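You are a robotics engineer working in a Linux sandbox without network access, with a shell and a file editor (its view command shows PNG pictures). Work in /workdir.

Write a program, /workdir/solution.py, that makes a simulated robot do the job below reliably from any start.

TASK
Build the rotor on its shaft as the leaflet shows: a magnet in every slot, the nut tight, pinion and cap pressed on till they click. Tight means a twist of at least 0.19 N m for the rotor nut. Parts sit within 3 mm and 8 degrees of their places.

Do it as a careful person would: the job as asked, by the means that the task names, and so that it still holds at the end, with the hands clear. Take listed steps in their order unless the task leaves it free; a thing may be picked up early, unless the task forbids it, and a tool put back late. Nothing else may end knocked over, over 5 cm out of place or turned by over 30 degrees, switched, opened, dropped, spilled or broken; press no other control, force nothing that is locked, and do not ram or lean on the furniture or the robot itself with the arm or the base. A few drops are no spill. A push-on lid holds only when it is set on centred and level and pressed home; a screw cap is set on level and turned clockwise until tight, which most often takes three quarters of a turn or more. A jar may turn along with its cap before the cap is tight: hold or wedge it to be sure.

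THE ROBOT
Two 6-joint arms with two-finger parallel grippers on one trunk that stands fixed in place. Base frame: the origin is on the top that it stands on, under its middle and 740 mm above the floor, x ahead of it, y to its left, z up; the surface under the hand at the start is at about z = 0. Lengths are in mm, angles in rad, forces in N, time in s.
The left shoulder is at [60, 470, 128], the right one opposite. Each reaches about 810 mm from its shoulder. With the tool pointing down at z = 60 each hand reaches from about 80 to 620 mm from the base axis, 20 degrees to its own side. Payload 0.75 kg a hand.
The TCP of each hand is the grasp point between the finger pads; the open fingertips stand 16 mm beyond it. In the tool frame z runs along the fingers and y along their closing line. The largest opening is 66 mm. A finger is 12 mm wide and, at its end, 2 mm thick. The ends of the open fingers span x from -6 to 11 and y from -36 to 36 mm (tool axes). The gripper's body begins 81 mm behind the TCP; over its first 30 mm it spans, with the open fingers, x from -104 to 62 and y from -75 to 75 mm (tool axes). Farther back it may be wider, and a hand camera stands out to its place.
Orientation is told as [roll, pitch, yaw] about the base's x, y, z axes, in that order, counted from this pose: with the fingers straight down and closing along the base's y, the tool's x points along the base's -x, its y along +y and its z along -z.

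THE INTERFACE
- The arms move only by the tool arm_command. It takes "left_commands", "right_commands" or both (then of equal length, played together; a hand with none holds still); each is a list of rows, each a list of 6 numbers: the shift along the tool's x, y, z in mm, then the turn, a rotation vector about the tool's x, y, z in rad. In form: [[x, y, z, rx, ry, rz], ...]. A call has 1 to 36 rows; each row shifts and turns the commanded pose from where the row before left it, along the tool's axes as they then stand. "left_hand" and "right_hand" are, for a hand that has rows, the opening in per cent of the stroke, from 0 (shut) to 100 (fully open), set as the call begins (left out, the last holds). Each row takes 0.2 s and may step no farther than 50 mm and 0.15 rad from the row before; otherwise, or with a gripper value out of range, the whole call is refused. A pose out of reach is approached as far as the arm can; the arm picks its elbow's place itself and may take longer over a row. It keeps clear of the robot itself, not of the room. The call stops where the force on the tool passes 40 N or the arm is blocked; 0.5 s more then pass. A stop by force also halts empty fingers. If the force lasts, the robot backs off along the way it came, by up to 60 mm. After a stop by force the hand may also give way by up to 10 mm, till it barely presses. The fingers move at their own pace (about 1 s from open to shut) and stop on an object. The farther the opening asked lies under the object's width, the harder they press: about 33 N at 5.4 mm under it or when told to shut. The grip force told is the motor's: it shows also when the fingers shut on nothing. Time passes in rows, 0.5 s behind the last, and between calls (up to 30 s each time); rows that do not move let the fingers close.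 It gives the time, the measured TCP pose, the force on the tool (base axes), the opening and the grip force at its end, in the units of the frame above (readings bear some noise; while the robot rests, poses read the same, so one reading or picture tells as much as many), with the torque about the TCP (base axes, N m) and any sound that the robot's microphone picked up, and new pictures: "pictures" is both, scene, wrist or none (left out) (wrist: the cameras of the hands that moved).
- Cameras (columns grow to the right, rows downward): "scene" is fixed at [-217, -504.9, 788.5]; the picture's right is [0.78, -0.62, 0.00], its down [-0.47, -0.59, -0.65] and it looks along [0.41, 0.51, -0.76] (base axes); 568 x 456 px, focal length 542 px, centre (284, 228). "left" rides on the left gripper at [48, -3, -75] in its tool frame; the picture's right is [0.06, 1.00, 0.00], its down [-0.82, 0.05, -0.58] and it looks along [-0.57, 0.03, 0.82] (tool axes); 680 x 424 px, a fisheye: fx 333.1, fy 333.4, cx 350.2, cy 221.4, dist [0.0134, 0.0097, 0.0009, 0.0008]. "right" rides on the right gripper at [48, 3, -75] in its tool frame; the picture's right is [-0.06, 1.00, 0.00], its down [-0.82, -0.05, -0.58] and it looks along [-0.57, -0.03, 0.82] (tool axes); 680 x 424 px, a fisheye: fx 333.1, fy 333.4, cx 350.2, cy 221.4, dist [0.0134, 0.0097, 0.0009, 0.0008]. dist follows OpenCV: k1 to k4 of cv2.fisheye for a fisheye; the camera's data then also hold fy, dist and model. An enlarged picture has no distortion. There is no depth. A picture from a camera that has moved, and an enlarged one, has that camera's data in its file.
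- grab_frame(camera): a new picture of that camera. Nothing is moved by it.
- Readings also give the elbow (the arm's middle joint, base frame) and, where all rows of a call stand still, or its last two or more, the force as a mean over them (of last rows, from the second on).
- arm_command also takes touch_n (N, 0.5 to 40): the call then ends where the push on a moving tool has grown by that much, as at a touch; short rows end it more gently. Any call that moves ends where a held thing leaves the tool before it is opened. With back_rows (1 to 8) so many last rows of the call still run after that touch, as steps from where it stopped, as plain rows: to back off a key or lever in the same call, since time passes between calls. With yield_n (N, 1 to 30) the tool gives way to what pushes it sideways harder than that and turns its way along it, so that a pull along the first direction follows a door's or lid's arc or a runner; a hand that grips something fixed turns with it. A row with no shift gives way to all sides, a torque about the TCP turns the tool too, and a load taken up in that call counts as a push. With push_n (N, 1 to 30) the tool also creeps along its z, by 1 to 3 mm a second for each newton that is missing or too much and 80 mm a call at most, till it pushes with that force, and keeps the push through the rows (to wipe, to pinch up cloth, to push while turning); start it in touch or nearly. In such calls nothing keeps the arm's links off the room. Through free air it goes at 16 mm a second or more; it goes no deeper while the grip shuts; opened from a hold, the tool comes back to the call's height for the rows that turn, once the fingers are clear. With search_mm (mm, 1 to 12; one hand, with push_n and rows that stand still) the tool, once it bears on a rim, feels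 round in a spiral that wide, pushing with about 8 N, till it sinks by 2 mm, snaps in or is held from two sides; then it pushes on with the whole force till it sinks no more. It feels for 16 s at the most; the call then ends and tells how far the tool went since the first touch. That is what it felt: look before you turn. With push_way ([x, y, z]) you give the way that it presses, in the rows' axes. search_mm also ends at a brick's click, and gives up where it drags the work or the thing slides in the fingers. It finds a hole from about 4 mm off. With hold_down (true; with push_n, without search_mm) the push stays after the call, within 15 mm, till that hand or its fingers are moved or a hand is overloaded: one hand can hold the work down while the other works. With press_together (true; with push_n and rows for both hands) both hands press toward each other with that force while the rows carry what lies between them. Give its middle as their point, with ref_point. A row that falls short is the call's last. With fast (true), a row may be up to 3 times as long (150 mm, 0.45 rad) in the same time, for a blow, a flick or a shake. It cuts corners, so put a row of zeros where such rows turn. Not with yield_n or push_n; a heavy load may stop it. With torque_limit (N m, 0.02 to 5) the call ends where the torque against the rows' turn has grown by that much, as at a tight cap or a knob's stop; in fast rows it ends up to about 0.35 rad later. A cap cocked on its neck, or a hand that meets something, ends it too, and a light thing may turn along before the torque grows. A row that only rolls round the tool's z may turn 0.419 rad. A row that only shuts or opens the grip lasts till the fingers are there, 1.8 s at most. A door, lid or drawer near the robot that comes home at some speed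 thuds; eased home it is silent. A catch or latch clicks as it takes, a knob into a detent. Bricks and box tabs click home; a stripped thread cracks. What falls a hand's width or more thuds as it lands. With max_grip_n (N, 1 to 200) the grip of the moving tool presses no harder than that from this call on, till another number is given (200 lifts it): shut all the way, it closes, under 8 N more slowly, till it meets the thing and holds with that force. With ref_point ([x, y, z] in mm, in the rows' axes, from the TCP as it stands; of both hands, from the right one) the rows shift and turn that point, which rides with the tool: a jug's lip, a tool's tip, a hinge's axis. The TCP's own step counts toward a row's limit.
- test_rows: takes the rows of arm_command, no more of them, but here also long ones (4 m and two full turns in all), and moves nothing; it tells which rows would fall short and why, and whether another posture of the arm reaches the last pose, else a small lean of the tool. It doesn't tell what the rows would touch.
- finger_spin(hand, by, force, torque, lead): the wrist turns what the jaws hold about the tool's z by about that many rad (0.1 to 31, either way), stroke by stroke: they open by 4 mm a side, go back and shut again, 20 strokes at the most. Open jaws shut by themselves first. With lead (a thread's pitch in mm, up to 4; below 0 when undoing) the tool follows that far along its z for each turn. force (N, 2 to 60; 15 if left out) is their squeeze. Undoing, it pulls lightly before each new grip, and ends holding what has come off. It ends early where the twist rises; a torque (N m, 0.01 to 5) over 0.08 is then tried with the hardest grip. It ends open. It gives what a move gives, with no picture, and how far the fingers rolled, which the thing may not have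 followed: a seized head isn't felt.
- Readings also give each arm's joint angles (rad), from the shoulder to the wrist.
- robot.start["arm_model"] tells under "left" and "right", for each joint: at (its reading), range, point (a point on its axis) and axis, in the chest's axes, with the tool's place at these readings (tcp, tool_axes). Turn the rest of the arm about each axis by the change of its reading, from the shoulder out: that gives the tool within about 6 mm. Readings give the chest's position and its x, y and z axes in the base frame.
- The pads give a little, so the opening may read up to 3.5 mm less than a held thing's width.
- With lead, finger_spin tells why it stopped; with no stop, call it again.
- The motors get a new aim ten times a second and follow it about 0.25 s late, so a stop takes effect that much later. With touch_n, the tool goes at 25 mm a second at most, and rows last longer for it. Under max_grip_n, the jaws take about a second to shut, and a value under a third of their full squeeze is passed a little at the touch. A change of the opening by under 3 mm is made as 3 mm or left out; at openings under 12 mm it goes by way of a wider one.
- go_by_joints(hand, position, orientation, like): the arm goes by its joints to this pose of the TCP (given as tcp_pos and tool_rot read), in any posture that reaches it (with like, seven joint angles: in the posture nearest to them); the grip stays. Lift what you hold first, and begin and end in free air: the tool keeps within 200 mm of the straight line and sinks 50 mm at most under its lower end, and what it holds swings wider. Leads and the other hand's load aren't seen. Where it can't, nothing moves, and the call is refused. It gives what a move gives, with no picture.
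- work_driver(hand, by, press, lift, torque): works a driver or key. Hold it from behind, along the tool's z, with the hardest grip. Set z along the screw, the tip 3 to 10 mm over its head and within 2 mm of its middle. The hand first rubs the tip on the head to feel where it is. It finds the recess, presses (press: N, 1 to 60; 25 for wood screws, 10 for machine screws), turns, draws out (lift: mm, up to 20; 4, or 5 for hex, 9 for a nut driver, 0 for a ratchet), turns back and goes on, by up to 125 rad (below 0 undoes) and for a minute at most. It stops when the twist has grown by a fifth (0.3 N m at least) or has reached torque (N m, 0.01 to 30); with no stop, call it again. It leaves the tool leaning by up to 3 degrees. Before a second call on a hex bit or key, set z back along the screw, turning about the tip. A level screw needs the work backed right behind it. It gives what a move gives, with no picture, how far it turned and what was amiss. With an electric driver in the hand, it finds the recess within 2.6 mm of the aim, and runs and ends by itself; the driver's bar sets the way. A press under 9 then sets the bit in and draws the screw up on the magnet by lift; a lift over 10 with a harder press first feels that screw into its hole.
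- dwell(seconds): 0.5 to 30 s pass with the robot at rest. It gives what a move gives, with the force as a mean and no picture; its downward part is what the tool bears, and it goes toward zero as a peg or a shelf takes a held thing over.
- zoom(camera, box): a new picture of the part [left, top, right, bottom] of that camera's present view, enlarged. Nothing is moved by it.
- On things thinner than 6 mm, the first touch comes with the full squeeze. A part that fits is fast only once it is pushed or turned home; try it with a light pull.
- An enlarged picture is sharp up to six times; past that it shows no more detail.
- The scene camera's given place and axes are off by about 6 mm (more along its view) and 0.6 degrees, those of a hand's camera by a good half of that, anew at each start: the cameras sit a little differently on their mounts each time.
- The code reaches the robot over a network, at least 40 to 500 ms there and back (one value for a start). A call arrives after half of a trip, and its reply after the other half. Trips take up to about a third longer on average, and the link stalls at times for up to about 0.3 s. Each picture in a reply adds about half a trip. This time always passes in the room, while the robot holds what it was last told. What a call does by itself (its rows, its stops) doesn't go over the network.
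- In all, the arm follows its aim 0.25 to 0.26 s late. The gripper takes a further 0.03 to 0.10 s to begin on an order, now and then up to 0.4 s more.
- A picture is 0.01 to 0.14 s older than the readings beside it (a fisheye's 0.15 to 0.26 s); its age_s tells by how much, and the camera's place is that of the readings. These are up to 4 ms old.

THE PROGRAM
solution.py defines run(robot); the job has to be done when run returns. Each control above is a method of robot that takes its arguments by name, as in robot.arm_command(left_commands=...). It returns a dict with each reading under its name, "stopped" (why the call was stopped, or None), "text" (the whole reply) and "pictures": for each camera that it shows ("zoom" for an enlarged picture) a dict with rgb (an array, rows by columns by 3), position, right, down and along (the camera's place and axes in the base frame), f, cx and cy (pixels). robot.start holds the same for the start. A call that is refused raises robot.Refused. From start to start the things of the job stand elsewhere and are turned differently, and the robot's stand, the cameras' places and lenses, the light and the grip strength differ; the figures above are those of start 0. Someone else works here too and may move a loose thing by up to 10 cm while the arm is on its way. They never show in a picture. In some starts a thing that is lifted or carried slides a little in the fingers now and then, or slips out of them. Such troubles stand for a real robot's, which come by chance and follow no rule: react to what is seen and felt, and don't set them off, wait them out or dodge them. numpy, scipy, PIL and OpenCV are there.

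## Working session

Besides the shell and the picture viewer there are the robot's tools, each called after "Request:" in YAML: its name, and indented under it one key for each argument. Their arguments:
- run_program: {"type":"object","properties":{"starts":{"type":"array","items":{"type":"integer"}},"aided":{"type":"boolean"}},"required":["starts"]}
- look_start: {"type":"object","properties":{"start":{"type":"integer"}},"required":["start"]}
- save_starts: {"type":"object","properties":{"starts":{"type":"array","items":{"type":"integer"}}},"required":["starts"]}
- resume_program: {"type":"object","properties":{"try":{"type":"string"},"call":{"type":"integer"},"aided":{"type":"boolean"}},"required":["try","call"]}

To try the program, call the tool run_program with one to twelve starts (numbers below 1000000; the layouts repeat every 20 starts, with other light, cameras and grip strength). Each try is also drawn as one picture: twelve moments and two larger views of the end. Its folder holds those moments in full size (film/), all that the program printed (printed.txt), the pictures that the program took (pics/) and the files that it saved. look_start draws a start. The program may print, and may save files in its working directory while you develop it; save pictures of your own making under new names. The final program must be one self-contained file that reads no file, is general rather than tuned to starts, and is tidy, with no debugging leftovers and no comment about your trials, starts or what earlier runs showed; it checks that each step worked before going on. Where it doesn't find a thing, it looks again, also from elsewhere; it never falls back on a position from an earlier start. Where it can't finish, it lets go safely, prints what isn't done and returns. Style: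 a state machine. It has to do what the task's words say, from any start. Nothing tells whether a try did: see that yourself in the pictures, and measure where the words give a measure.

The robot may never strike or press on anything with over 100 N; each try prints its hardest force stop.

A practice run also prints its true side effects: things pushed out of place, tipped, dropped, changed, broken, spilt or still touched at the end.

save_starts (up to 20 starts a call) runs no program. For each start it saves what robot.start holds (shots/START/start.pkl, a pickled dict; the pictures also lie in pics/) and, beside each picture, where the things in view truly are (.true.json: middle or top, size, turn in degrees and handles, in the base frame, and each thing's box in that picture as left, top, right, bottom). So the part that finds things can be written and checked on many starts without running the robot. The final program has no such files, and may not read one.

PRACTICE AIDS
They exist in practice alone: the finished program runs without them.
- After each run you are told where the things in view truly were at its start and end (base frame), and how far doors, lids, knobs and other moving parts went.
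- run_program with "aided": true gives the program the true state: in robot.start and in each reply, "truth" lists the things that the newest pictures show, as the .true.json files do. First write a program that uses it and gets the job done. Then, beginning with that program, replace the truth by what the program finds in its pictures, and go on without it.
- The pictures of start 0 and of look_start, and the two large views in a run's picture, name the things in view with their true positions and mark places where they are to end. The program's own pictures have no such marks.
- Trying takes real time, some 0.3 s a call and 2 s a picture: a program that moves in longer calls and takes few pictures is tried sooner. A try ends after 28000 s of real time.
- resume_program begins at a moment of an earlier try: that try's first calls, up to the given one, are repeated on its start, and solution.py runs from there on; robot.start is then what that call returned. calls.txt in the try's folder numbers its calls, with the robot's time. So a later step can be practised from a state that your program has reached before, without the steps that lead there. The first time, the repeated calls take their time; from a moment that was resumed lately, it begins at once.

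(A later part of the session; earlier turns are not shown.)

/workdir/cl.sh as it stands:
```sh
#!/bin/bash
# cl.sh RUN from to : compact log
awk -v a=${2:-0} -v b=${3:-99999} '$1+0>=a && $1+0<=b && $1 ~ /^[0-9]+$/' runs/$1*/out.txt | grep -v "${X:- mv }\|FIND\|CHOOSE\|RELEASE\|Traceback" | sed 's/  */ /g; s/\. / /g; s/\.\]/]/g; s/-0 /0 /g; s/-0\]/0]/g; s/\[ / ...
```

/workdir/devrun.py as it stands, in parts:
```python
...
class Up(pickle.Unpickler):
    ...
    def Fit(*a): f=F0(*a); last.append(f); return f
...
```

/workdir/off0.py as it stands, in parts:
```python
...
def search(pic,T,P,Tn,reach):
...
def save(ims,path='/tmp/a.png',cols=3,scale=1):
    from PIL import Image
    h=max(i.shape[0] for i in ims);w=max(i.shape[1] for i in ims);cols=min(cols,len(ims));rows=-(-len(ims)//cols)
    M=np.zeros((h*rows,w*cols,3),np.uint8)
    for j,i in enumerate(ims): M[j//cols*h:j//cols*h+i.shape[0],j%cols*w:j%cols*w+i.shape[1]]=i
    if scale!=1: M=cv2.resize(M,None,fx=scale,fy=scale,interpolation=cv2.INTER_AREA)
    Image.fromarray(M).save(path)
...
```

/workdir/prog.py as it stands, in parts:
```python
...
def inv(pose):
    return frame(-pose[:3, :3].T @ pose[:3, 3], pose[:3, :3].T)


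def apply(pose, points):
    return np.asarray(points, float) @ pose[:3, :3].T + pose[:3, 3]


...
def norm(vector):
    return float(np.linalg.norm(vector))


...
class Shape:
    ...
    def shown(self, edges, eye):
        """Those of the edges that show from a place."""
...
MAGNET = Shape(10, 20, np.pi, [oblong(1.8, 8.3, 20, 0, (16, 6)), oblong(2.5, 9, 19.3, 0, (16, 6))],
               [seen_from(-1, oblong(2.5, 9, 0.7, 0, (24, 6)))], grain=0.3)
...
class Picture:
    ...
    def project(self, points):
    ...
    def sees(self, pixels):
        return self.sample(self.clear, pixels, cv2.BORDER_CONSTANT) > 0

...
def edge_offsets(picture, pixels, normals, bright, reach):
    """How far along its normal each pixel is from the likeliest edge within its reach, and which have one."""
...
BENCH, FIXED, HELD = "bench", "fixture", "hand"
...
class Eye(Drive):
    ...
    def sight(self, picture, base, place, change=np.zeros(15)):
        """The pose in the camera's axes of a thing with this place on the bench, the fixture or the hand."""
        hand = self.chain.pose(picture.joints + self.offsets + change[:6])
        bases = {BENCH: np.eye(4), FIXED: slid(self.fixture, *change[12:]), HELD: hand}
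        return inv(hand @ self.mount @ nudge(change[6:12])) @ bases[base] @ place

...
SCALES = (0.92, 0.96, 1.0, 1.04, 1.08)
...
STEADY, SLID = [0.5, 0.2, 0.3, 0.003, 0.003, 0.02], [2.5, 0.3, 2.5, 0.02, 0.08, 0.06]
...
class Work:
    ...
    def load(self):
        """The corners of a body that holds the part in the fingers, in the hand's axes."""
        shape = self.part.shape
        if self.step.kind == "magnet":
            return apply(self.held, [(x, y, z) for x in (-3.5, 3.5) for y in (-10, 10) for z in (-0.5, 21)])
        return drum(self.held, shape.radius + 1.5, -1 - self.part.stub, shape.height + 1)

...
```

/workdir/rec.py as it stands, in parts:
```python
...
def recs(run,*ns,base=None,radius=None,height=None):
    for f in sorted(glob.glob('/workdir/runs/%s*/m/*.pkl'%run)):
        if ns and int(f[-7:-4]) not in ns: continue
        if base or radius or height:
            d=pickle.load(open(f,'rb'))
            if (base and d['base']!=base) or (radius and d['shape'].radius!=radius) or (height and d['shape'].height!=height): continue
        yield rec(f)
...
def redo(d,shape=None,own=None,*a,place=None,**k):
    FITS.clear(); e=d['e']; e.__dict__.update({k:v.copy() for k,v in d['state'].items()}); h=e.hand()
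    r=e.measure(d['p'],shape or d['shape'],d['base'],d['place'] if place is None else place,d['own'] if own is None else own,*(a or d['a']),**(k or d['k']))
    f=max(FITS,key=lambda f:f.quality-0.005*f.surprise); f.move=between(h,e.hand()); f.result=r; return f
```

Request:
run_program:
  starts: [34,35,36,37,38,39]

```text
start 34: the program ran to its end; ended at 1340 s after 589 calls; force stops 0; side effects: none; picture: runs/034_start34/film.png
truly, at the start (base frame, mm): brass end ring middle [104.0, 97.0, 4.0], turned -141.0 degrees; brass end ring middle [77.0, 239.0, 4.0], turned 156.0 degrees; slotted rotor core middle [201.0, 90.0, 10.0], turned 156.0 degrees; slotted rotor core middle [198.0, 263.0, 10.0], turned -161.0 degrees; rotor magnet middle [0.0, -150.0, 16.0], turned -71.0 degrees; rotor magnet middle [12.0, -184.0, 16.0], turned -71.0 degrees; rotor magnet middle [24.0, -218.0, 16.0], turned -71.0 degrees; rotor magnet middle [36.0, -252.0, 16.0], turned -71.0 degrees; rotor magnet middle [48.0, -286.0, 16.0], turned -71.0 degrees; rotor magnet middle [60.0, -320.0, 16.0], turned -71.0 degrees; rotor magnet middle [62.0, -128.0, 16.0], turned -71.0 degrees; rotor magnet middle [74.0, -162.0, 16.0], turned -71.0 degrees; rotor magnet middle [86.0, -196.0, 16.0], turned -71.0 degrees; rotor magnet middle [98.0, -230.0, 16.0], turned -71.0 degrees; rotor magnet middle [110.0, -264.0, 16.0], turned -71.0 degrees; rotor magnet middle [122.0, -298.0, 16.0], turned -71.0 degrees
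truly, at the end (base frame, mm): brass end ring middle [200.0, -10.0, 50.0], turned 178.0 degrees; brass end ring middle [200.0, -10.0, 98.0], turned 178.0 degrees; slotted rotor core middle [200.0, -10.0, 64.0], turned 179.0 degrees; slotted rotor core middle [200.0, -10.0, 84.0], turned 178.0 degrees; rotor magnet middle [218.0, 0.0, 64.0], turned 29.0 degrees; rotor magnet middle [218.0, -20.0, 64.0], turned -31.0 degrees; rotor magnet middle [199.0, -31.0, 64.0], turned -91.0 degrees; rotor magnet middle [181.0, -20.0, 64.0], turned 29.0 degrees; rotor magnet middle [201.0, 11.0, 84.0], turned 88.0 degrees; rotor magnet middle [218.0, 0.0, 84.0], turned 28.0 degrees; rotor magnet middle [218.0, -22.0, 84.0], turned -32.0 degrees; rotor magnet middle [199.0, -31.0, 84.0], turned -92.0 degrees; rotor magnet middle [182.0, -20.0, 84.0], turned -153.0 degrees; pinion bearing middle [200.0, -10.0, 133.0], turned -105.0 degrees; rotor nut middle [200.0, -10.0, 107.0], turned -24.0 degrees; sun pinion middle [200.0, -10.0, 124.0], turned -150.0 degrees

start 35: the program ran to its end; ended at 1227 s after 600 calls; force stops 0; side effects: none; picture: runs/034_start35/film.png
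truly, at the start (base frame, mm): brass end ring middle [82.0, 194.0, 4.0], turned -162.0 degrees; brass end ring middle [145.0, 320.0, 4.0], turned 125.0 degrees; slotted rotor core middle [75.0, 84.0, 10.0], turned 172.0 degrees; slotted rotor core middle [191.0, 194.0, 10.0], turned -129.0 degrees; rotor magnet middle [119.0, -109.0, 16.0], turned -88.0 degrees; rotor magnet middle [120.0, -145.0, 16.0], turned -88.0 degrees; rotor magnet middle [122.0, -181.0, 16.0], turned -88.0 degrees; rotor magnet middle [123.0, -217.0, 16.0], turned -88.0 degrees; rotor magnet middle [125.0, -253.0, 16.0], turned -88.0 degrees; rotor magnet middle [126.0, -289.0, 16.0], turned -88.0 degrees; rotor magnet middle [185.0, -106.0, 16.0], turned -88.0 degrees; rotor magnet middle [186.0, -142.0, 16.0], turned -88.0 degrees; rotor magnet middle [188.0, -178.0, 16.0], turned -88.0 degrees; rotor magnet middle [189.0, -214.0, 16.0], turned -88.0 degrees; rotor magnet middle [191.0, -250.0, 16.0], turned -88.0 degrees; rotor magnet middle [192.0, -286.0, 16.0], turned -88.0 degrees
truly, at the end (base frame, mm): brass end ring middle [200.0, 40.0, 50.0], turned 179.0 degrees; brass end ring middle [200.0, 40.0, 98.0], turned 178.0 degrees; slotted rotor core middle [200.0, 40.0, 84.0], turned 178.0 degrees; slotted rotor core middle [200.0, 40.0, 64.0], turned 177.0 degrees; pinion bearing middle [200.0, 40.0, 133.0], turned -87.0 degrees; rotor nut middle [200.0, 40.0, 107.0], turned -26.0 degrees; sun pinion middle [200.0, 40.0, 124.0], turned 165.0 degrees; retaining cap middle [200.0, 40.0, 145.0], turned -176.0 degrees; magnet comb middle [156.0, -197.0, 6.0], turned -87.0 degrees; rotor shaft middle [200.0, 40.0, 63.0], turned 179.0 degrees; pinion block middle [276.0, -74.0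, 10.0], turned -97.0 degrees

start 36: the program ran to its end; ended at 953 s after 503 calls; force stops 0; side effects: none; picture: runs/034_start36/film.png
truly, at the start (base frame, mm): brass end ring middle [85.0, 108.0, 4.0], turned 163.0 degrees; brass end ring middle [48.0, 324.0, 4.0], turned -175.0 degrees; slotted rotor core middle [212.0, 179.0, 10.0], turned 176.0 degrees; slotted rotor core middle [179.0, 289.0, 10.0], turned -178.0 degrees; rotor magnet middle [80.0, -89.0, 16.0], turned -86.0 degrees; rotor magnet middle [83.0, -125.0, 16.0], turned -86.0 degrees; rotor magnet middle [85.0, -161.0, 16.0], turned -86.0 degrees; rotor magnet middle [88.0, -197.0, 16.0], turned -86.0 degrees; rotor magnet middle [90.0, -232.0, 16.0], turned -86.0 degrees; rotor magnet middle [92.0, -268.0, 16.0], turned -86.0 degrees; rotor magnet middle [146.0, -84.0, 16.0], turned -86.0 degrees; rotor magnet middle [149.0, -120.0, 16.0], turned -86.0 degrees; rotor magnet middle [151.0, -156.0, 16.0], turned -86.0 degrees; rotor magnet middle [153.0, -192.0, 16.0], turned -86.0 degrees; rotor magnet middle [156.0, -228.0, 16.0], turned -86.0 degrees; rotor magnet middle [158.0, -264.0, 16.0], turned -86.0 degrees
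truly, at the end (base frame, mm): brass end ring middle [201.0, 40.0, 50.0], turned 179.0 degrees; brass end ring middle [48.0, 324.0, 4.0], turned -175.0 degrees; slotted rotor core middle [201.0, 40.0, 84.0], turned -179.0 degrees; slotted rotor core middle [200.0, 40.0, 64.0], turned 178.0 degrees; rotor magnet middle [183.0, 50.0, 84.0], turned -29.0 degrees; rotor magnet middle [201.0, 61.0, 84.0], turned 91.0 degrees; rotor magnet middle [219.0, 50.0, 84.0], turned 31.0 degrees; rotor magnet middle [219.0, 29.0, 84.0], turned -29.0 degrees; rotor magnet middle [201.0, 19.0, 84.0], turned -88.0 degrees; rotor magnet middle [183.0, 29.0, 84.0], turned -148.0 degrees; pinion bearing middle [278.0, 229.0, 5.0], turned -72.0 degrees; rotor nut middle [267.0, 102.0, 5.0], turned -66.0 degrees; sun pinion middle [245.0, -75.0, 30.0], turned -85.0 degrees; retaining cap middle [230.0, -206.0, 8.0], turned -102.0 degrees; magnet comb middle [119.0, -176.0, 6.0], turned -86.0 degrees; rotor shaft middle [200.0, 40.0, 63.0], turned -180.0 degrees
Not done (no ring is to be found): ring, nut, pinion, bearing, cap

start 37: the program ran to its end; ended at 1089 s after 520 calls; force stops 0; side effects: none; picture: runs/034_start37/film.png
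truly, at the start (base frame, mm): brass end ring middle [55.0, 182.0, 4.0], turned -155.0 degrees; brass end ring middle [54.0, 292.0, 4.0], turned 140.0 degrees; slotted rotor core middle [84.0, 75.0, 10.0], turned -160.0 degrees; slotted rotor core middle [162.0, 301.0, 10.0], turned -139.0 degrees; rotor magnet middle [2.0, -100.0, 16.0], turned -80.0 degrees; rotor magnet middle [8.0, -136.0, 16.0], turned -80.0 degrees; rotor magnet middle [15.0, -171.0, 16.0], turned -80.0 degrees; rotor magnet middle [21.0, -207.0, 16.0], turned -80.0 degrees; rotor magnet middle [28.0, -242.0, 16.0], turned -80.0 degrees; rotor magnet middle [34.0, -277.0, 16.0], turned -80.0 degrees; rotor magnet middle [67.0, -89.0, 16.0], turned -80.0 degrees; rotor magnet middle [73.0, -124.0, 16.0], turned -80.0 degrees; rotor magnet middle [80.0, -159.0, 16.0], turned -80.0 degrees; rotor magnet middle [86.0, -195.0, 16.0], turned -80.0 degrees; rotor magnet middle [93.0, -230.0, 16.0], turned -80.0 degrees; rotor magnet middle [99.0, -266.0, 16.0], turned -80.0 degrees
truly, at the end (base frame, mm): brass end ring middle [55.0, 182.0, 4.0], turned -155.0 degrees; brass end ring middle [200.0, 40.0, 50.0], turned -179.0 degrees; slotted rotor core middle [200.0, 40.0, 84.0], turned 175.0 degrees; slotted rotor core middle [200.0, 40.0, 64.0], turned -178.0 degrees; rotor magnet middle [2.0, -100.0, 16.0], turned -80.0 degrees; rotor magnet middle [202.0, 61.0, 84.0], turned -95.0 degrees; rotor magnet middle [219.0, 49.0, 84.0], turned 25.0 degrees; rotor magnet middle [217.0, 28.0, 84.0], turned -35.0 degrees; rotor magnet middle [198.0, 19.0, 84.0], turned -94.0 degrees; rotor magnet middle [181.0, 30.0, 84.0], turned -154.0 degrees; pinion bearing middle [256.0, 289.0, 5.0], turned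 -65.0 degrees; rotor nut middle [201.0, 160.0, 5.0], turned -109.0 degrees; sun pinion middle [217.0, -71.0, 30.0], turned -114.0 degrees; retaining cap middle [232.0, -229.0, 8.0], turned -122.0 degrees; magnet comb middle [51.0, -183.0, 6.0], turned -80.0 degrees; pinion block middle [217.0, -71.0, 10.0], turned -114.0 degrees
Not done (no magnet is to be found): magnet, ring, nut, pinion, bearing, cap

start 38: the program ran to its end; ended at 1022 s after 553 calls; force stops 0; side effects: none; picture: runs/034_start38/film.png
truly, at the start (base frame, mm): brass end ring middle [19.0, 150.0, 4.0], turned -175.0 degrees; brass end ring middle [61.0, 257.0, 4.0], turned 164.0 degrees; slotted rotor core middle [91.0, 41.0, 10.0], turned -175.0 degrees; slotted rotor core middle [162.0, 170.0, 10.0], turned -154.0 degrees; rotor magnet middle [27.0, -124.0, 16.0], turned -59.0 degrees; rotor magnet middle [45.0, -155.0, 16.0], turned -59.0 degrees; rotor magnet middle [64.0, -186.0, 16.0], turned -59.0 degrees; rotor magnet middle [83.0, -217.0, 16.0], turned -59.0 degrees; rotor magnet middle [101.0, -247.0, 16.0], turned -59.0 degrees; rotor magnet middle [120.0, -278.0, 16.0], turned -59.0 degrees; rotor magnet middle [83.0, -90.0, 16.0], turned -59.0 degrees; rotor magnet middle [102.0, -121.0, 16.0], turned -59.0 degrees; rotor magnet middle [121.0, -152.0, 16.0], turned -59.0 degrees; rotor magnet middle [139.0, -183.0, 16.0], turned -59.0 degrees; rotor magnet middle [158.0, -213.0, 16.0], turned -59.0 degrees; rotor magnet middle [176.0, -244.0, 16.0], turned -59.0 degrees
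truly, at the end (base frame, mm): brass end ring middle [200.0, -10.0, 98.0], turned 180.0 degrees; brass end ring middle [200.0, -10.0, 50.0], turned 178.0 degrees; slotted rotor core middle [200.0, -10.0, 84.0], turned 179.0 degrees; slotted rotor core middle [200.0, -10.0, 64.0], turned 179.0 degrees; rotor magnet middle [201.0, 10.0, 64.0], turned 89.0 degrees; rotor magnet middle [218.0, 0.0, 64.0], turned 30.0 degrees; rotor magnet middle [219.0, -21.0, 64.0], turned -31.0 degrees; rotor magnet middle [200.0, -31.0, 64.0], turned -90.0 degrees; rotor magnet middle [182.0, -21.0, 64.0], turned -151.0 degrees; rotor magnet middle [183.0, 1.0, 84.0], turned -33.0 degrees; rotor magnet middle [201.0, 11.0, 84.0], turned 90.0 degrees; rotor magnet middle [219.0, 0.0, 84.0], turned 31.0 degrees; rotor magnet middle [219.0, -21.0, 84.0], turned -31.0 degrees; rotor magnet middle [201.0, -32.0, 84.0], turned -91.0 degrees; rotor magnet middle [183.0, -21.0, 84.0], turned -151.0 degrees; pinion bearing middle [201.0, -10.0, 133.0], turned -25.0 degrees

start 39: the program ran to its end; ended at 1013 s after 549 calls; force stops 0; side effects: none; picture: runs/034_start39/film.png
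truly, at the start (base frame, mm): brass end ring middle [56.0, 102.0, 4.0], turned -166.0 degrees; brass end ring middle [91.0, 232.0, 4.0], turned 138.0 degrees; slotted rotor core middle [201.0, 166.0, 10.0], turned 148.0 degrees; slotted rotor core middle [200.0, 264.0, 10.0], turned -133.0 degrees; rotor magnet middle [121.0, -55.0, 16.0], turned -89.0 degrees; rotor magnet middle [122.0, -91.0, 16.0], turned -89.0 degrees; rotor magnet middle [122.0, -127.0, 16.0], turned -89.0 degrees; rotor magnet middle [123.0, -163.0, 16.0], turned -89.0 degrees; rotor magnet middle [124.0, -199.0, 16.0], turned -89.0 degrees; rotor magnet middle [125.0, -235.0, 16.0], turned -89.0 degrees; rotor magnet middle [187.0, -54.0, 16.0], turned -89.0 degrees; rotor magnet middle [188.0, -90.0, 16.0], turned -89.0 degrees; rotor magnet middle [188.0, -126.0, 16.0], turned -89.0 degrees; rotor magnet middle [189.0, -162.0, 16.0], turned -89.0 degrees; rotor magnet middle [190.0, -198.0, 16.0], turned -89.0 degrees; rotor magnet middle [191.0, -234.0, 16.0], turned -89.0 degrees
truly, at the end (base frame, mm): brass end ring middle [200.0, 40.0, 50.0], turned 178.0 degrees; brass end ring middle [200.0, 40.0, 98.0], turned 179.0 degrees; slotted rotor core middle [200.0, 40.0, 64.0], turned 173.0 degrees; slotted rotor core middle [200.0, 40.0, 84.0], turned 178.0 degrees; rotor magnet middle [183.0, 52.0, 64.0], turned 143.0 degrees; rotor magnet middle [203.0, 61.0, 64.0], turned 83.0 degrees; rotor magnet middle [220.0, 48.0, 64.0], turned 24.0 degrees; rotor magnet middle [217.0, 27.0, 64.0], turned -37.0 degrees; rotor magnet middle [197.0, 19.0, 64.0], turned -96.0 degrees; rotor magnet middle [181.0, 31.0, 64.0], turned -156.0 degrees; rotor magnet middle [183.0, 51.0, 84.0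], turned -32.0 degrees; rotor magnet middle [201.0, 61.0, 84.0], turned 87.0 degrees; rotor magnet middle [219.0, 49.0, 84.0], turned 28.0 degrees; rotor magnet middle [218.0, 29.0, 84.0], turned -31.0 degrees; rotor magnet middle [199.0, 19.0, 84.0], turned -92.0 degrees; rotor magnet middle [182.0, 30.0, 84.0], turned -153.0 degrees
```

```bash
cd /workdir; python3 sm.py 034 | cut -c1-420 | grep -v "^ [0-9]* [a-z]* @[0-9]*/[0-9]*s m([^)]*) su[0-9]* sh[0-9-]* z[0-9.-]*$"
```

```text
034_start34
 0 rin @0/0s F011:b0.18 SURVEY@44 F012:b0.18 SURVEY@54 F013:b0.22 SURVEY@64 SURVEY@73 m(0.5,-0.1) su8 sh1 z-0.7
 11 mag @297/706s F099:h0.62 F102:h0.58 F105:h0.62 m(0.1,-0.2) su-3 F108:h0.66 m(-0.1,0.3) su8 sh7 z-0.0
 13 mag @349/813s F125:h0.60 F128:h0.63 F131:h0.58 m(-2.8,-0.4) su6 sh14 z-0.0
 16 nut @419/976s m(0.2,-0.2) su7 sh6 <481:arm_command stopped in row 24 (left hand): the torque grew by the amou> [[0.16, 0.28, 0.3, 0.29, 0.34, 0.35, 0.38, 0.37]] z0.6
 17 pin @494/1122s m(-0.1,0.1) su8 sh1 z1.2 PRESS@514 <518:arm_command None heard: snap> z-0.1
 18 bea @521/1184s m(0.2,-0.0) su1 sh13 z13.0 PRESS@542 z0.7
 19 cap @550/1251s m(-0.2,-0.3) su7 sh2 z1.8 PRESS@573 z1.5 PRESS@580 <584:arm_command None heard: snap> z0.5
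 20  @587/1331s FINISH@587
034_start35
 7 mag @182/394s F066:h0.78 m(0.0,-0.3) su10 sh7 z0.0
 8 cor @214/452s F074:h0.14 m(-0.1,-0.3) su7 sh2 z-0.2
 16 nut @375/799s <383:the fingers missed the nut> RECOVER@383 SURVEY@385 F138:h0.77 m(-0.1,-0.5) su6 sh6 <464:arm_command stopped in row 26 (left hand): the torque grew by the amou> [[0.14, 0.29, 0.26, 0.3, 0.27, 0.32, 0.31, 0.31, 0.33, 0.36, 0.36, 0.41, 0.39]] z-0.6
 17 pin @482/985s m(0.5,-0.1) su11 sh1 z0.8 PRESS@511 <519:arm_command None heard: snap> z-0.1
 18 bea @522/1068s m(-0.1,-0.3) su2 sh14 z14.8 PRESS@541 z3.9 PRESS@549 z2.1 PRESS@556 z-0.8
 19 cap @564/1152s m(0.3,0.1) su8 sh4 z1.5 PRESS@583 z1.3 PRESS@590 <595:arm_command None heard: snap> z-0.1
 20  @598/1219s FINISH@598
034_start36
 0 rin @0/0s <42:arm_command None left hand out of reach, approached as far as the arm > <42:the left arm was stopped> RECOVER@42 SURVEY@43 m(0.2,0.2) su7 sh1 z-0.4
 3 mag @114/231s F036:h0.80 F039:h0.69 m(0.1,0.2) su8 sh8 z-0.0
 5 mag @159/308s m(-0.5,-0.1) su9 sh7 F058:f0.73 z7.3 PRESS@177 z0.0
 7 mag @211/410s F069:h0.80 m(-0.2,0.3) su1 m(0.3,-0.1) su8 sh8 z0.0
 8 cor @240/467s m(-0.4,0.5) su-0 m(0.4,0.5) su-1 m(-0.4,-0.3) su7 sh0 z-0.2
 15 rin @418/779s <420:arm_command None left hand out of reach, approached as far as the arm > <420:the left arm was stopped> RECOVER@420 SURVEY@421 F145:b0.20 <434:arm_command None left hand out of reach, approached as far as the arm > <434:the left arm was stopped> RECOVER@434 SURVEY@435 <444:arm_command None left hand out of reach, approached as far as the arm > <444:the left arm was stopped> RECOVER@444 SURVEY@44
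034_start37
 1 cor @60/135s F020:h0.85 m(0.2,0.1) su6 sh1 z0.3
 5 mag @136/296s m(-0.3,-0.2) su8 sh7 F053:f0.59 z3.9 PRESS@156 <162:arm_command stopped in row 4 (right hand): the held thing left the too> <162:the right arm was stopped> RECOVER@162 z0.0
 7 mag @190/418s <192:arm_command None right hand out of reach, approached as far as the arm> <192:the right arm was stopped> RECOVER@192 SURVEY@193 m(-0.1,-0.2) su7 sh8 z0.0
 9 mag @239/525s <241:arm_command None right hand out of reach, approached as far as the arm> <241:the right arm was stopped> RECOVER@241 SURVEY@242 m(-0.4,-0.4) su2 F087:h0.68 F090:h0.69 m(0.4,0.4) su10 sh9 z0.0
 10 mag @282/603s <283:arm_command None right hand out of reach, approached as far as the arm> <283:the right arm was stopped> RECOVER@283 SURVEY@284 m(-0.0,0.6) su8 sh7 z0.0
 11 mag @308/651s <309:arm_command None right hand out of reach, approached as far as the arm> <309:the right arm was stopped> RECOVER@309 SURVEY@310 m(0.0,0.4) su10 sh9 z0.0
 12 mag @336/701s <337:arm_command None right hand out of reach, approached as far as the arm> <337:the right arm was stopped> RECOVER@337 SURVEY@338 m(0.2,-0.1) su7 sh10 z-0.0
 13 mag @365/758s <366:arm_command None right hand out of reach, approached as far as the arm> <366:the right arm was stopped> RECOVER@366 SURVEY@367 m(-0.3,0.2) su10 sh8 z-0.0
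 14 mag @394/816s <396:arm_command None right hand out of reach, approached as far as the arm> <396:the right arm was stopped> RECOVER@396 SURVEY@397 <406:arm_command None right hand out of reach, approached as far as the arm> <406:the right arm was stopped> RECOVER@406 SURVEY@407 <416:arm_command None right hand out of reach, approached as far as the arm> <416:the right arm was stopped> RECOVER@416 SURVEY@417 SURVEY
034_start38
 14 mag @318/610s m(-0.1,0.4) su2 m(-0.1,-0.1) su9 sh9 z0.0
 16 nut @366/698s m(0.2,0.0) su6 sh7 <422:arm_command stopped in row 30 (left hand): the torque grew by the amou> [[0.16, 0.24, 0.28, 0.3, 0.32, 0.33, 0.36, 0.34, 0.35, 0.38, 0.36, 0.43]] z0.4
 17 pin @439/808s F158:h0.78 m(0.0,0.1) su10 sh1 z1.5 PRESS@464 <472:arm_command None heard: snap> z-0.1
 18 bea @475/873s m(0.3,0.4) su0 m(0.1,0.5) su1 sh14 z14.7 PRESS@503 z0.6
 19 cap @515/945s m(-0.1,0.3) su8 sh1 z1.4 PRESS@543 <548:arm_command None heard: snap> z0.4
 20  @551/1014s FINISH@551
034_start39
 5 mag @132/263s F047:h0.80 m(0.0,-0.1) su8 sh7 z0.0
 8 cor @187/370s m(0.0,0.3) su0 m(0.1,-0.1) su7 sh1 z-0.4
 12 mag @268/519s F103:h0.78 m(-0.2,-0.2) su13 sh6 z0.1
 14 mag @305/591s m(0.1,-0.2) su10 sh7 F125:f0.68 z8.5 PRESS@334 z-0.0
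 16 nut @362/697s F137:h0.75 F140:h0.80 m(0.2,0.3) su6 sh6 <437:arm_command stopped in row 22 (left hand): the torque grew by the amou> [[0.27, 0.31, 0.32, 0.34, 0.34, 0.36, 0.38, 0.4]] z0.3
 17 pin @450/835s m(-0.2,0.1) su8 sh1 z1.1 PRESS@467 <473:arm_command None heard: snap> z-0.2
 18 bea @476/881s m(-0.0,-0.1) su2 sh15 z15.7 PRESS@500 z0.2
 19 cap @507/935s m(0.3,0.6) su8 sh1 z1.5 PRESS@526 z1.5 PRESS@538 <544:arm_command None heard: snap> z0.1
 20  @547/1005s FINISH@547
```

```bash
cd /workdir && python3 - <<'E'
import pickle,re
for run in ('034_start36','034_start37'):
    L=pickle.load(open('runs/%s/log.pkl'%run,'rb'))
    for n,name,k,r in L:
        if name=='arm_command' and 'as far as' in r['text']:
            s='left' if 'left_commands' in k else 'right'
            print(run[-2:],n,len(k[s+'_commands']),r[s+'_tcp_pos'],r[s+'_tool_rot'],'roll',r[s+'_joint angles'][6],'w',r[s+'_width'],re.search(r'can: (.*)',r['text']).group(1)[:110])
E
./cl.sh 034_start34 40 80 | head -24; for s in 37 39; do grep -h "check\|fixture r28" runs/034_start$s/out.txt | awk '/fixture r28/{n=split($0,a," "); printf "%s ", a[n]} /check/{printf "| "}' | sed 's/]//g' | cut -c1-600; echo; done
```

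```text
36 42 24 [54.0, 327.9, 85.7] [-0.003, 0.026, -0.772] roll 0.799 w 66.0 row 21 (row 21: the arm would meet the robot's body; short by 6.0 mm and 0.0 rad)
36 420 36 [50.4, 327.9, 105.0] [-0.031, 0.0, -2.358] roll -0.761 w 66.0 row 32 (row 32: the arm would meet the robot's body; short by 16.0 mm and 0.0 rad)
36 434 36 [52.1, 326.6, 98.7] [-0.032, -0.002, -2.356] roll -0.771 w 66.0 row 32 (row 32: the arm would meet the robot's body; short by 9.0 mm and 0.0 rad)
36 444 26 [52.3, 324.6, 95.6] [-0.028, -0.003, -2.354] roll -0.771 w 66.0 row 22 (row 22: the arm would meet the robot's body; short by 6.0 mm and 0.0 rad)
37 192 25 [-1.2, -104.2, 149.5] [0.04, -0.002, 1.74] roll -0.035 w 27.9 row 17 (row 17: the arm would meet the robot's body; short by 7.0 mm and 0.017 rad)
37 241 27 [-0.2, -109.4, 153.6] [0.044, -0.007, 1.745] roll -0.045 w 27.9 row 19 (row 19: the arm would meet the robot's body; short by 5.0 mm and 0.0 rad)
37 283 26 [-0.7, -104.2, 149.0] [0.044, 0.002, 1.747] roll -0.047 w 27.9 row 18 (row 18: the arm would meet the robot's body; short by 8.0 mm and 0.017 rad)
37 309 23 [-0.9, -105.2, 148.6] [0.045, 0.0, 1.75] roll -0.052 w 27.9 row 15 (row 15: the arm would meet the robot's body; short by 9.0 mm and 0.017 rad)
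37 337 26 [0.3, -104.3, 145.2] [0.042, 0.007, 1.738] roll -0.04 w 27.9 row 18 (row 18: the arm would meet the robot's body; short by 8.0 mm and 0.017 rad)
37 366 35 [-1.1, -102.9, 148.2] [0.04, 0.0, 1.733] roll -0.03 w 27.9 row 27 (row 27: the arm would meet the robot's body; short by 8.0 mm and 0.017 rad)
37 396 24 [-2.7, -102.4, 150.4] [0.044, -0.005, 1.73] roll -0.026 w 27.9 row 16 (row 16: the arm would meet the robot's body; short by 8.0 mm and 0.017 rad)
37 406 19 [1.3, -104.0, 154.1] [0.04, -0.005, 1.724] roll -0.026 w 27.9 row 11 (row 11: the arm would meet the robot's body; short by 4.0 mm and 0.0 rad)
37 416 22 [-0.3, -107.8, 150.9] [0.042, -0.005, 1.731] roll -0.03 w 27.9 row 15 (row 15: the arm would meet the robot's body; short by 10.0 mm and 0.0 rad)
 41 106.2 see 010 l fixture r59 q0.97 v1.00 s1 hand[1.2 -0.1 -0.1 -3.2 -1.9 -0.2] own[0 0 0 0 0 0]
 44 119.4 see 011 r bench r28 q0.18 v1.00 s1 FAIL
 44 119.4 SURVEY 0 ring
 54 140.8 see 012 r bench r28 q0.18 v1.00 s1 FAIL
 54 140.8 SURVEY 0 ring
 64 163.1 see 013 r bench r28 q0.22 v1.00 s0 FAIL
 64 163.1 SURVEY 0 ring
 73 184.1 SURVEY 0 ring
7.6 | 3.7 |   | -4.2 -0.6 |  -0.3 | -8.9 -0.2 | | 2.5 0.1 -0.3 | -1.2 0.8 |  | 29.9 0.3  -60.4 -0.3 -0.6 | -0.9 -0.4 | -0.4 -0.2 | -20.5 -0.4 | -7.2 -0.2 | 

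0.8 | -41.4 | -34.6 -0.3 | 7.2 0.1 | -3.8 -0.5 | -26.8 -0.9 | -2.2 0.6  | 2.1 -0.4 | 1.5 | 19.9 0.3 | 5.8 -0.1 |  -0.1 | -2.7 -0.1 | 2.3 0.4 | -3. -1.3 -0.2 | | 1.8 |      | | | | | | | | 
```

```bash
cd /workdir && python3 - <<'E'
import glob,cv2
from off0 import save
ims=[]
for run,ns in (('34',(11,12,13,99,100,125,126,132)),('36',(58,59)),('37',(53,54,20)),('39',(125,126))):
    for n in ns:
        for f in glob.glob('runs/034_start%s/m/*_%03d.jpg'%(run,n)): ims.append(cv2.resize(cv2.imread(f)[...,::-1],(380,380),interpolation=cv2.INTER_AREA))
save(ims,'/tmp/a.png',5)
E
```

```text
(no output)
```

View /tmp/a.png

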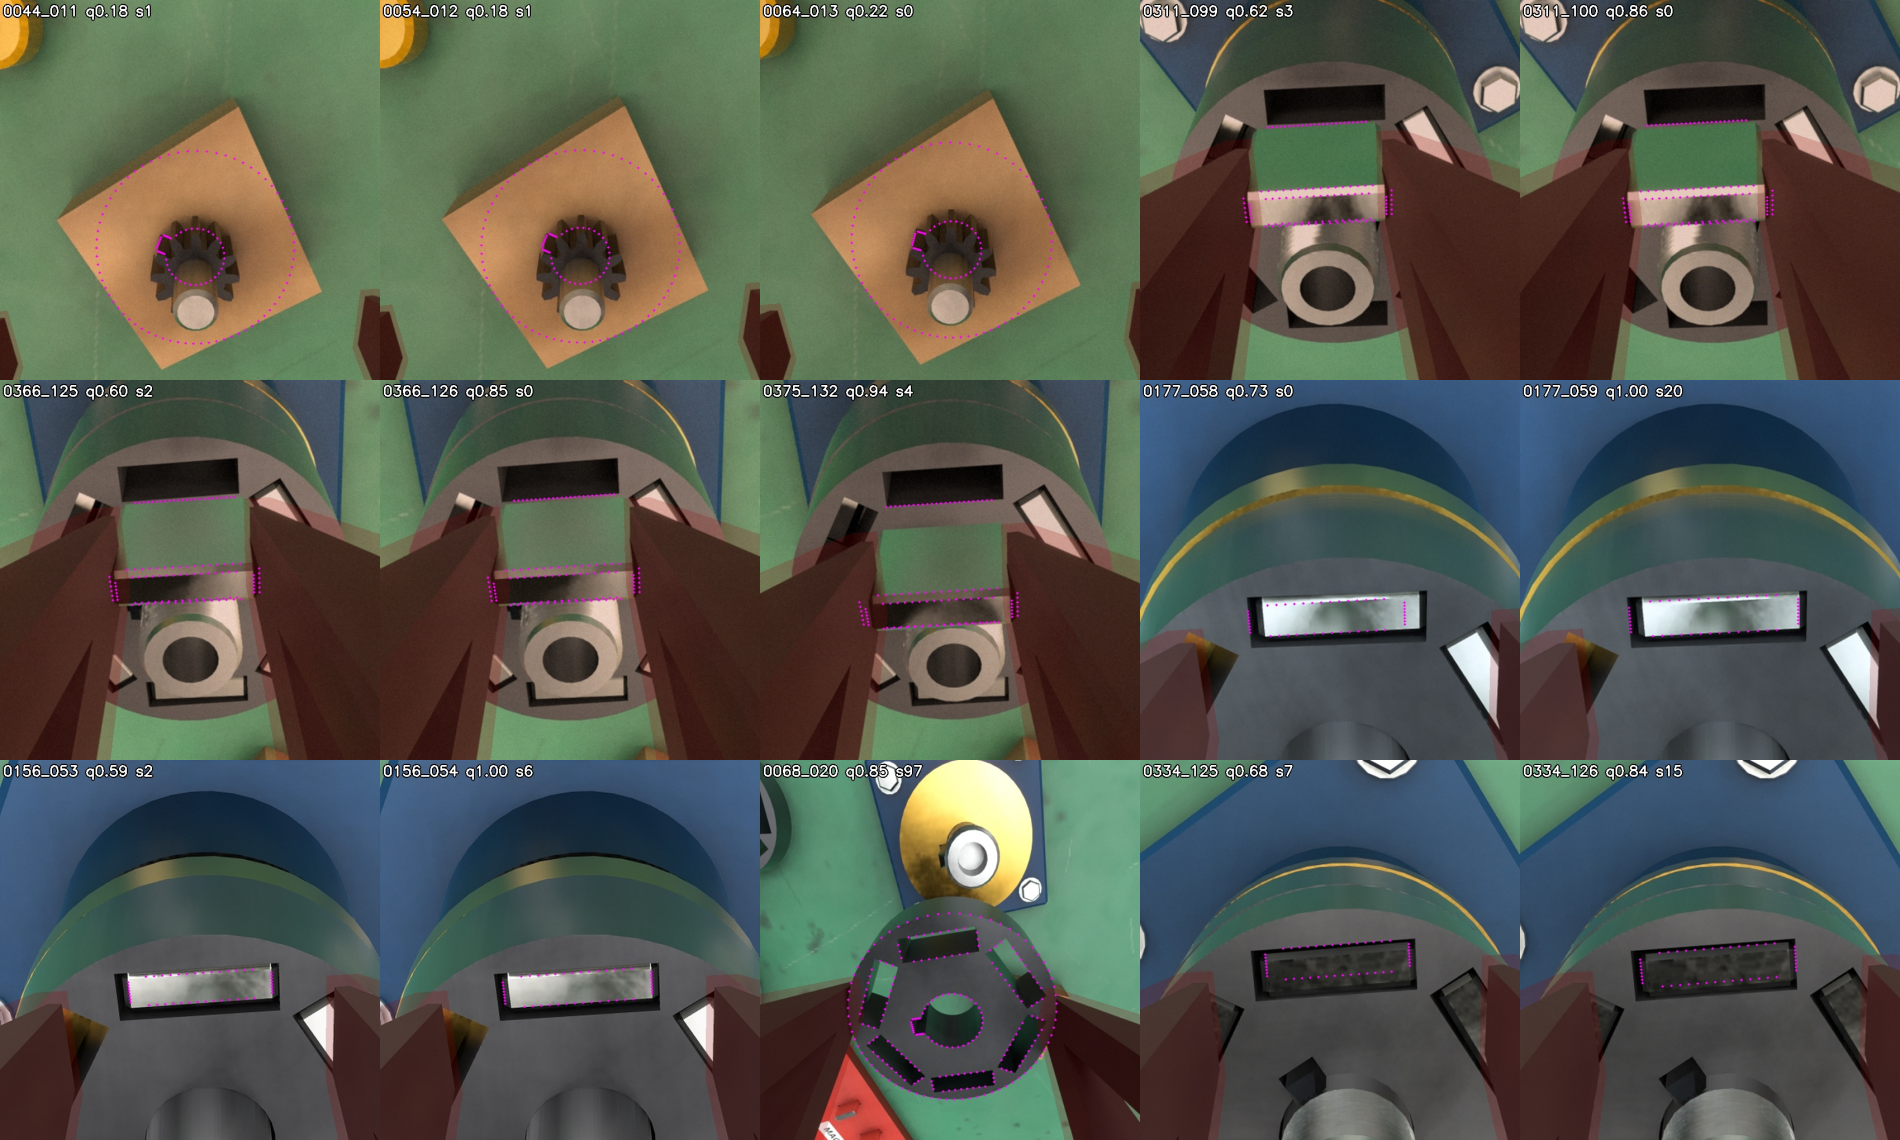

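```bash
cd /workdir && python3 - <<'E'
from rec import *
import devrun
job=devrun.Up(open(glob.glob('runs/034_start34/ck/*choose_0*')[0],'rb')).load()[1]
for f in sorted(glob.glob('runs/034_start34/ck/*choose_0*')):
    job=devrun.Up(open(f,'rb')).load()[1]
    print(f[-18:],[(s.side[0],*s.place[:2,3].round().astype(int).tolist(),round(float(s.score),2)) for s in job.spots if s.kind=='ring'])
ims=[cv2.imread(f)[...,::-1] for f in sorted(glob.glob('runs/034_start34/m/map*'))]
print(len(ims)); save([cv2.resize(i,None,fx=.7,fy=.7,interpolation=cv2.INTER_AREA) for i in ims[1:2]+ims[3:4]+ims[-2:]],'/tmp/a.png',4)
# edge groups of the held magnet
G=[16,6,16,6]*2+[24,6,24,6]; gid=np.repeat(np.arange(12),G); H=np.zeros((12,3)); 
for d in recs('034',base='hand',radius=10):
    if d['r'] is None or d['shape'].height!=20: continue
    f=Fit.__new__(Fit) if 0 else _F if 0 else None
    p=d['p']; T=d['pose']; flip=(inv(T)[0,3]>0)
    E=MAGNET.shown(np.c_[MAGNET.edges,gid],inv(T)[:3,3])
    px=p.project(apply(T,E[:,:3])); al=p.project(apply(T,E[:,:3]+.1*E[:,3:6]))-px; n=al[:,::-1]*[1,-1]/np.linalg.norm(al,axis=1,keepdims=True)
    sc=p.focal[0]/T[2,3]; reach=np.full(len(E),0.3*sc)
    use=p.sees(px[:,None]+(reach+2)[:,None,None]*n[:,None]*np.array([[-1],[1]])).all(1)
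    off,found=edge_offsets(p,px[use],n[use],E[use,6],reach[use]); g=E[use,8].astype(int)
    if flip: g=g//4*4+(g+2)%4
    for k in range(12): H[k]+=[(g==k).sum(),(found&(np.abs(off/sc)<.14))[g==k].sum(),(off/sc)[(g==k)&found].sum()]
print(np.c_[np.arange(12),H[:,0],H[:,1]/(H[:,0]+1e-9),H[:,2]/(H[:,0]+1e-9)])
E
```

```text
/0041_choose_0.pkl [('r', 230, -169, 0.78)]
/0052_choose_0.pkl [('r', 231, -168, 0.76)]
/0054_choose_0.pkl []
/0062_choose_0.pkl [('r', 228, -168, 0.8)]
/0064_choose_0.pkl []
/0073_choose_0.pkl []
/0081_choose_0.pkl [('l', 108, 88, 0.87), ('l', 80, 227, 0.77)]
8
[[   0.   3872.      0.93   -0.02]
 [   1.      0.      0.      0.  ]
 [   2.   3870.      0.95    0.01]
 [   3.      0.      0.      0.  ]
 [   4.   3871.      0.81    0.04]
 [   5.      0.      0.      0.  ]
 [   6.   3841.      1.     -0.03]
 [   7.      0.      0.      0.  ]
 [   8.      0.      0.      0.  ]
 [   9.      0.      0.      0.  ]
 [  10.   5808.      0.99    0.01]
 [  11.      0.      0.      0.  ]]
```

View /tmp/a.png

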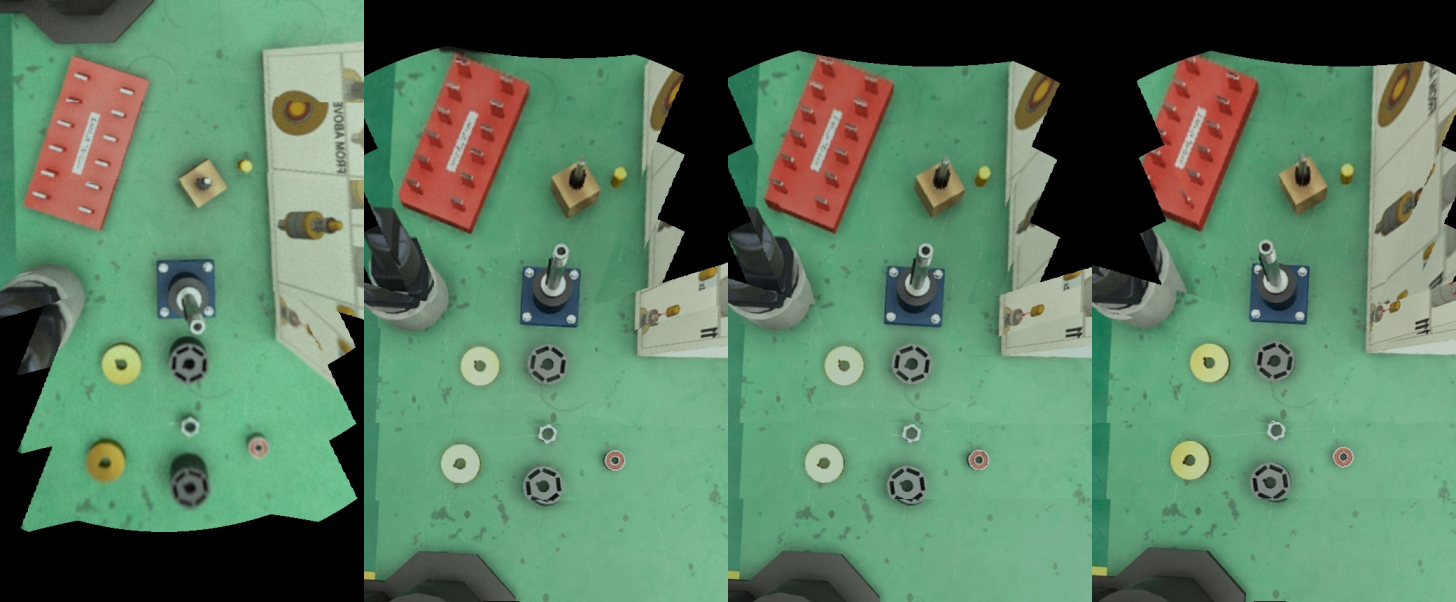

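```bash
cd /workdir && python3 - <<'E'
from rec import *
G=[16,6,16,6]*2+[24,6,24,6]; gid=np.repeat(np.arange(12),G); H=np.zeros((12,4)); 
D=[d for d in recs('034',base='hand',radius=10) if d['shape'].height==20 and d['own'][0]<1]
print(len(D))
for d in D:
    if d['r'] is None: continue
    p=d['p']; p.clear[:]=1; T=d['pose']; flip=(inv(T)[0,3]>0)
    E=MAGNET.shown(np.c_[MAGNET.edges,gid],inv(T)[:3,3])
    px=p.project(apply(T,E[:,:3])); al=p.project(apply(T,E[:,:3]+.1*E[:,3:6]))-px; n=al[:,::-1]*[1,-1]/np.linalg.norm(al,axis=1,keepdims=True)
    sc=p.focal[0]/T[2,3]; reach=np.full(len(E),0.4*sc)
    off,found=edge_offsets(p,px,n,E[:,6],reach); g=E[:,8].astype(int)
    if flip: g=g//4*4+(g+2)%4
    for k in range(12): o=(off/sc)[(g==k)&found]; H[k]+=[(g==k).sum(),len(o),o.sum(),(o**2).sum()]
print(np.c_[np.arange(12),H[:,0],H[:,1]/(H[:,0]+1e-9),H[:,2]/(H[:,1]+1e-9),np.sqrt(H[:,3]/(H[:,1]+1e-9))])
R=[]
for d in D:
    d['p'].clear[:]=1
    f=redo(d,least=0.1); w=redo(d,None,SLID,7,0.15,SCALES,0.1,least=None) if 0 else redo({**d,'k':{}},None,SLID,7,0.15,SCALES,0.1)
    a,b=f.result,w.result
    if a is None or b is None: print(d['f'][-28:],'none'); continue
    R.append([f.quality,w.quality,*(b-a)[:3,3],*(a-d['place'])[:3,3]])
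    if f.quality<0.75 or abs(R[-1][2])>0.6: print(d['f'][-17:],np.array(R[-1]))
R=np.array(R); print(np.percentile(R,[1,10,50,90,99],axis=0))
E
```

```text
242
[[   0.   3632.      1.     -0.03    0.1 ]
 [   1.   1362.      0.99    0.09    0.12]
 [   2.   3632.      0.96    0.02    0.04]
 [   3.   1362.      0.98   -0.06    0.1 ]
 [   4.   3632.      1.      0.08    0.16]
 [   5.   1362.      0.95    0.16    0.19]
 [   6.   3632.      1.     -0.03    0.03]
 [   7.   1362.      0.94    0.14    0.18]
 [   8.      0.      0.      0.      0.  ]
 [   9.      0.      0.      0.      0.  ]
 [  10.   5448.      1.      0.01    0.03]
 [  11.      0.      0.      0.      0.  ]]
34/m/0288_089.pkl [ 0.88  0.92 -4.55  0.21  3.23  0.75 -0.02 -0.06]
34/m/0311_099.pkl [ 0.62  0.88 -0.26  0.05 -0.16 -0.18 -0.12  0.16]
34/m/0314_102.pkl [ 0.56  0.93  1.58  0.14 -3.    0.37 -0.16 -0.46]
34/m/0316_105.pkl [ 0.57  0.8   3.45  0.23 -3.4   0.04 -0.32 -0.11]
34/m/0323_108.pkl [ 0.63  0.84  4.76  0.26 -5.55  0.14 -0.28 -0.11]
34/m/0366_125.pkl [ 0.7   0.9  -0.39  0.06 -0.17 -0.09 -0.02  0.02]
34/m/0370_128.pkl [ 0.61  0.9   0.8   0.04 -0.85  0.24  0.   -0.22]
34/m/0375_131.pkl [ 0.62  0.9   2.63  0.08 -2.33  0.03 -0.02 -0.07]
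34/m/0386_136.pkl [ 0.83  0.95 -3.41 -0.04  2.08  0.07 -0.07 -0.29]
34/m/0391_139.pkl [ 0.92  0.92 -0.9   0.06  0.09  0.03 -0.05 -0.04]
35/m/0188_061.pkl [ 0.74  0.85  0.4   0.02 -0.97  0.   -0.07 -0.18]
35/m/0199_064.pkl [ 0.79  0.8  -1.12  0.05 -0.37  0.02 -0.07 -0.02]
35/m/0202_066.pkl [ 0.74  0.83 -0.08  0.07 -0.23 -0.17 -0.07  0.14]
35/m/0304_103.pkl [ 0.91  0.9   0.66 -0.31 -1.48 -0.37  0.32 -0.37]
35/m/0328_112.pkl [ 0.85  0.85  0.66 -0.03 -1.44 -0.7  -0.05 -0.68]
36/m/0105_027.pkl [ 0.89  0.92  0.71  0.11 -1.53  0.04 -0.12 -0.12]
36/m/0129_039.pkl [ 0.71  0.87  3.99 -0.19 -3.24  0.04  0.14 -0.1 ]
36/m/0221_071.pkl [ 0.79  0.8   0.67  0.02 -1.3  -0.86 -0.07 -0.76]
36/m/0227_073.pkl [ 0.75  0.81 -0.75  0.05 -0.62  0.24 -0.06 -0.34]
36/m/0235_075.pkl [ 0.78  0.8  -1.27  0.05 -0.31  0.11 -0.07 -0.21]
36/m/0290_096.pkl [ 0.89  0.92  1.16  0.13 -2.55  0.72 -0.08  0.09]
36/m/0394_135.pkl [ 0.89  0.94 -1.15  0.03  0.16  0.   -0.02  0.02]
37/m/0087_027.pkl [ 0.87  0.91 -3.05  0.14  2.37  0.1  -0.   -0.1 ]
37/m/0107_035.pkl [ 0.79  0.78  0.96 -0.12 -2.07 -0.92  0.07 -0.62]
37/m/0110_037.pkl [ 0.72  0.74  0.84 -0.1  -1.9   0.19  0.04 -0.3 ]
37/m/0178_058.pkl [ 0.84  0.93 -2.88 -0.    1.75  0.02 -0.08 -0.04]
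37/m/0271_087.pkl [ 0.75  0.94 -0.96  0.04  0.16  0.27 -0.06 -0.01]
37/m/0274_090.pkl [ 0.69  0.95  1.56  0.04 -0.86  0.08 -0.09 -0.15]
37/m/0357_112.pkl [ 0.9   0.91  1.09  0.07 -2.53  0.05 -0.   -0.05]
37/m/0360_114.pkl [ 0.93  0.98 -0.76  0.02 -0.2   0.02 -0.02 -0.08]
38/m/0127_042.pkl [ 0.92  0.94 -3.53  0.18  2.56  0.42  0.01 -0.15]
38/m/0133_045.pkl [ 0.94  0.96 -0.67 -0.   -0.07  0.05  0.03 -0.04]
38/m/0160_056.pkl [ 0.92  0.93  1.07  0.1  -2.6   0.42 -0.01 -0.05]
38/m/0193_067.pkl [ 0.93  0.96 -1.17  0.03 -0.28 -0.32 -0.02 -0.27]
38/m/0256_091.pkl [ 0.88  0.97 -0.68  0.07 -0.6   0.03 -0.11 -0.07]
38/m/0271_098.pkl [ 0.88  0.92 -0.97  0.06  0.    0.03 -0.08 -0.04]
38/m/0294_107.pkl [ 0.71  0.92 -0.05  0.04 -0.41 -0.2  -0.05  0.1 ]
38/m/0313_114.pkl [ 0.9   0.87 -0.65  0.05 -0.05  0.04 -0.04 -0.07]
38/m/0337_125.pkl [ 0.96  0.97 -1.06  0.05 -0.14  0.01 -0.07 -0.03]
39/m/0090_026.pkl [ 0.81  0.9  -4.33  0.18  3.05  0.71 -0.08 -0.17]
39/m/0110_036.pkl [ 0.79  0.86  0.93  0.1  -2.1   0.1  -0.06 -0.11]
39/m/0127_043.pkl [ 0.84  0.94 -0.75  0.03 -0.33  0.09 -0.01 -0.13]
39/m/0177_064.pkl [ 0.86  0.8   1.51  0.17 -3.4   0.63 -0.09 -0.04]
39/m/0223_082.pkl [ 0.79  0.89  0.83 -0.02 -1.84  0.69 -0.02 -0.06]
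39/m/0238_089.pkl [ 0.84  0.83 -2.56  0.2   1.94  0.68 -0.03 -0.11]
39/m/0240_090.pkl [ 0.88  0.9   0.97  0.08 -2.2   0.07 -0.04 -0.18]
39/m/0263_099.pkl [ 0.83  0.85 -0.85 -0.   -0.27  0.1  -0.02 -0.14]
39/m/0275_103.pkl [ 0.78  0.88  0.99  0.12 -2.1   0.55 -0.05 -0.17]
[[ 0.61  0.78 -3.49 -0.23 -3.33 -0.81 -0.28 -0.69]
 [ 0.79  0.84 -0.39 -0.   -1.05 -0.06 -0.12 -0.22]
 [ 0.88  0.9   0.12  0.04 -0.31  0.05 -0.05 -0.07]
 [ 0.94  0.96  0.53  0.08  0.09  0.51  0.01  0.03]
 [ 0.98  0.99  3.11  0.25  2.48  0.86  0.35  0.17]]
```

```bash
cd /workdir && python3 - <<'E'
from rec import *
ims=[]
for run,ns in (('034_start34',(89,99,125,45)),('034_start35',(61,103)),('034_start36',(39,71)),('034_start37',(35,87)),('034_start39',(26,64))):
  for d in recs(run,*ns):
    if d['base']!='hand': continue
    p=d['p']; T=d['e'].sight(p,HELD,d['place']); c=p.project(apply(T,[[0,0,12]]))[0].astype(int)
    im=p.rgb[max(c[1]-135,0):c[1]+135,max(c[0]-160,0):c[0]+160]
    ims.append(cv2.putText(cv2.resize(im,(480,405)),d['f'][-17:-4],(5,20),0,.6,(255,255,0),2))
save(ims,'/tmp/a.png',4)
E
```

```text
(no output)
```

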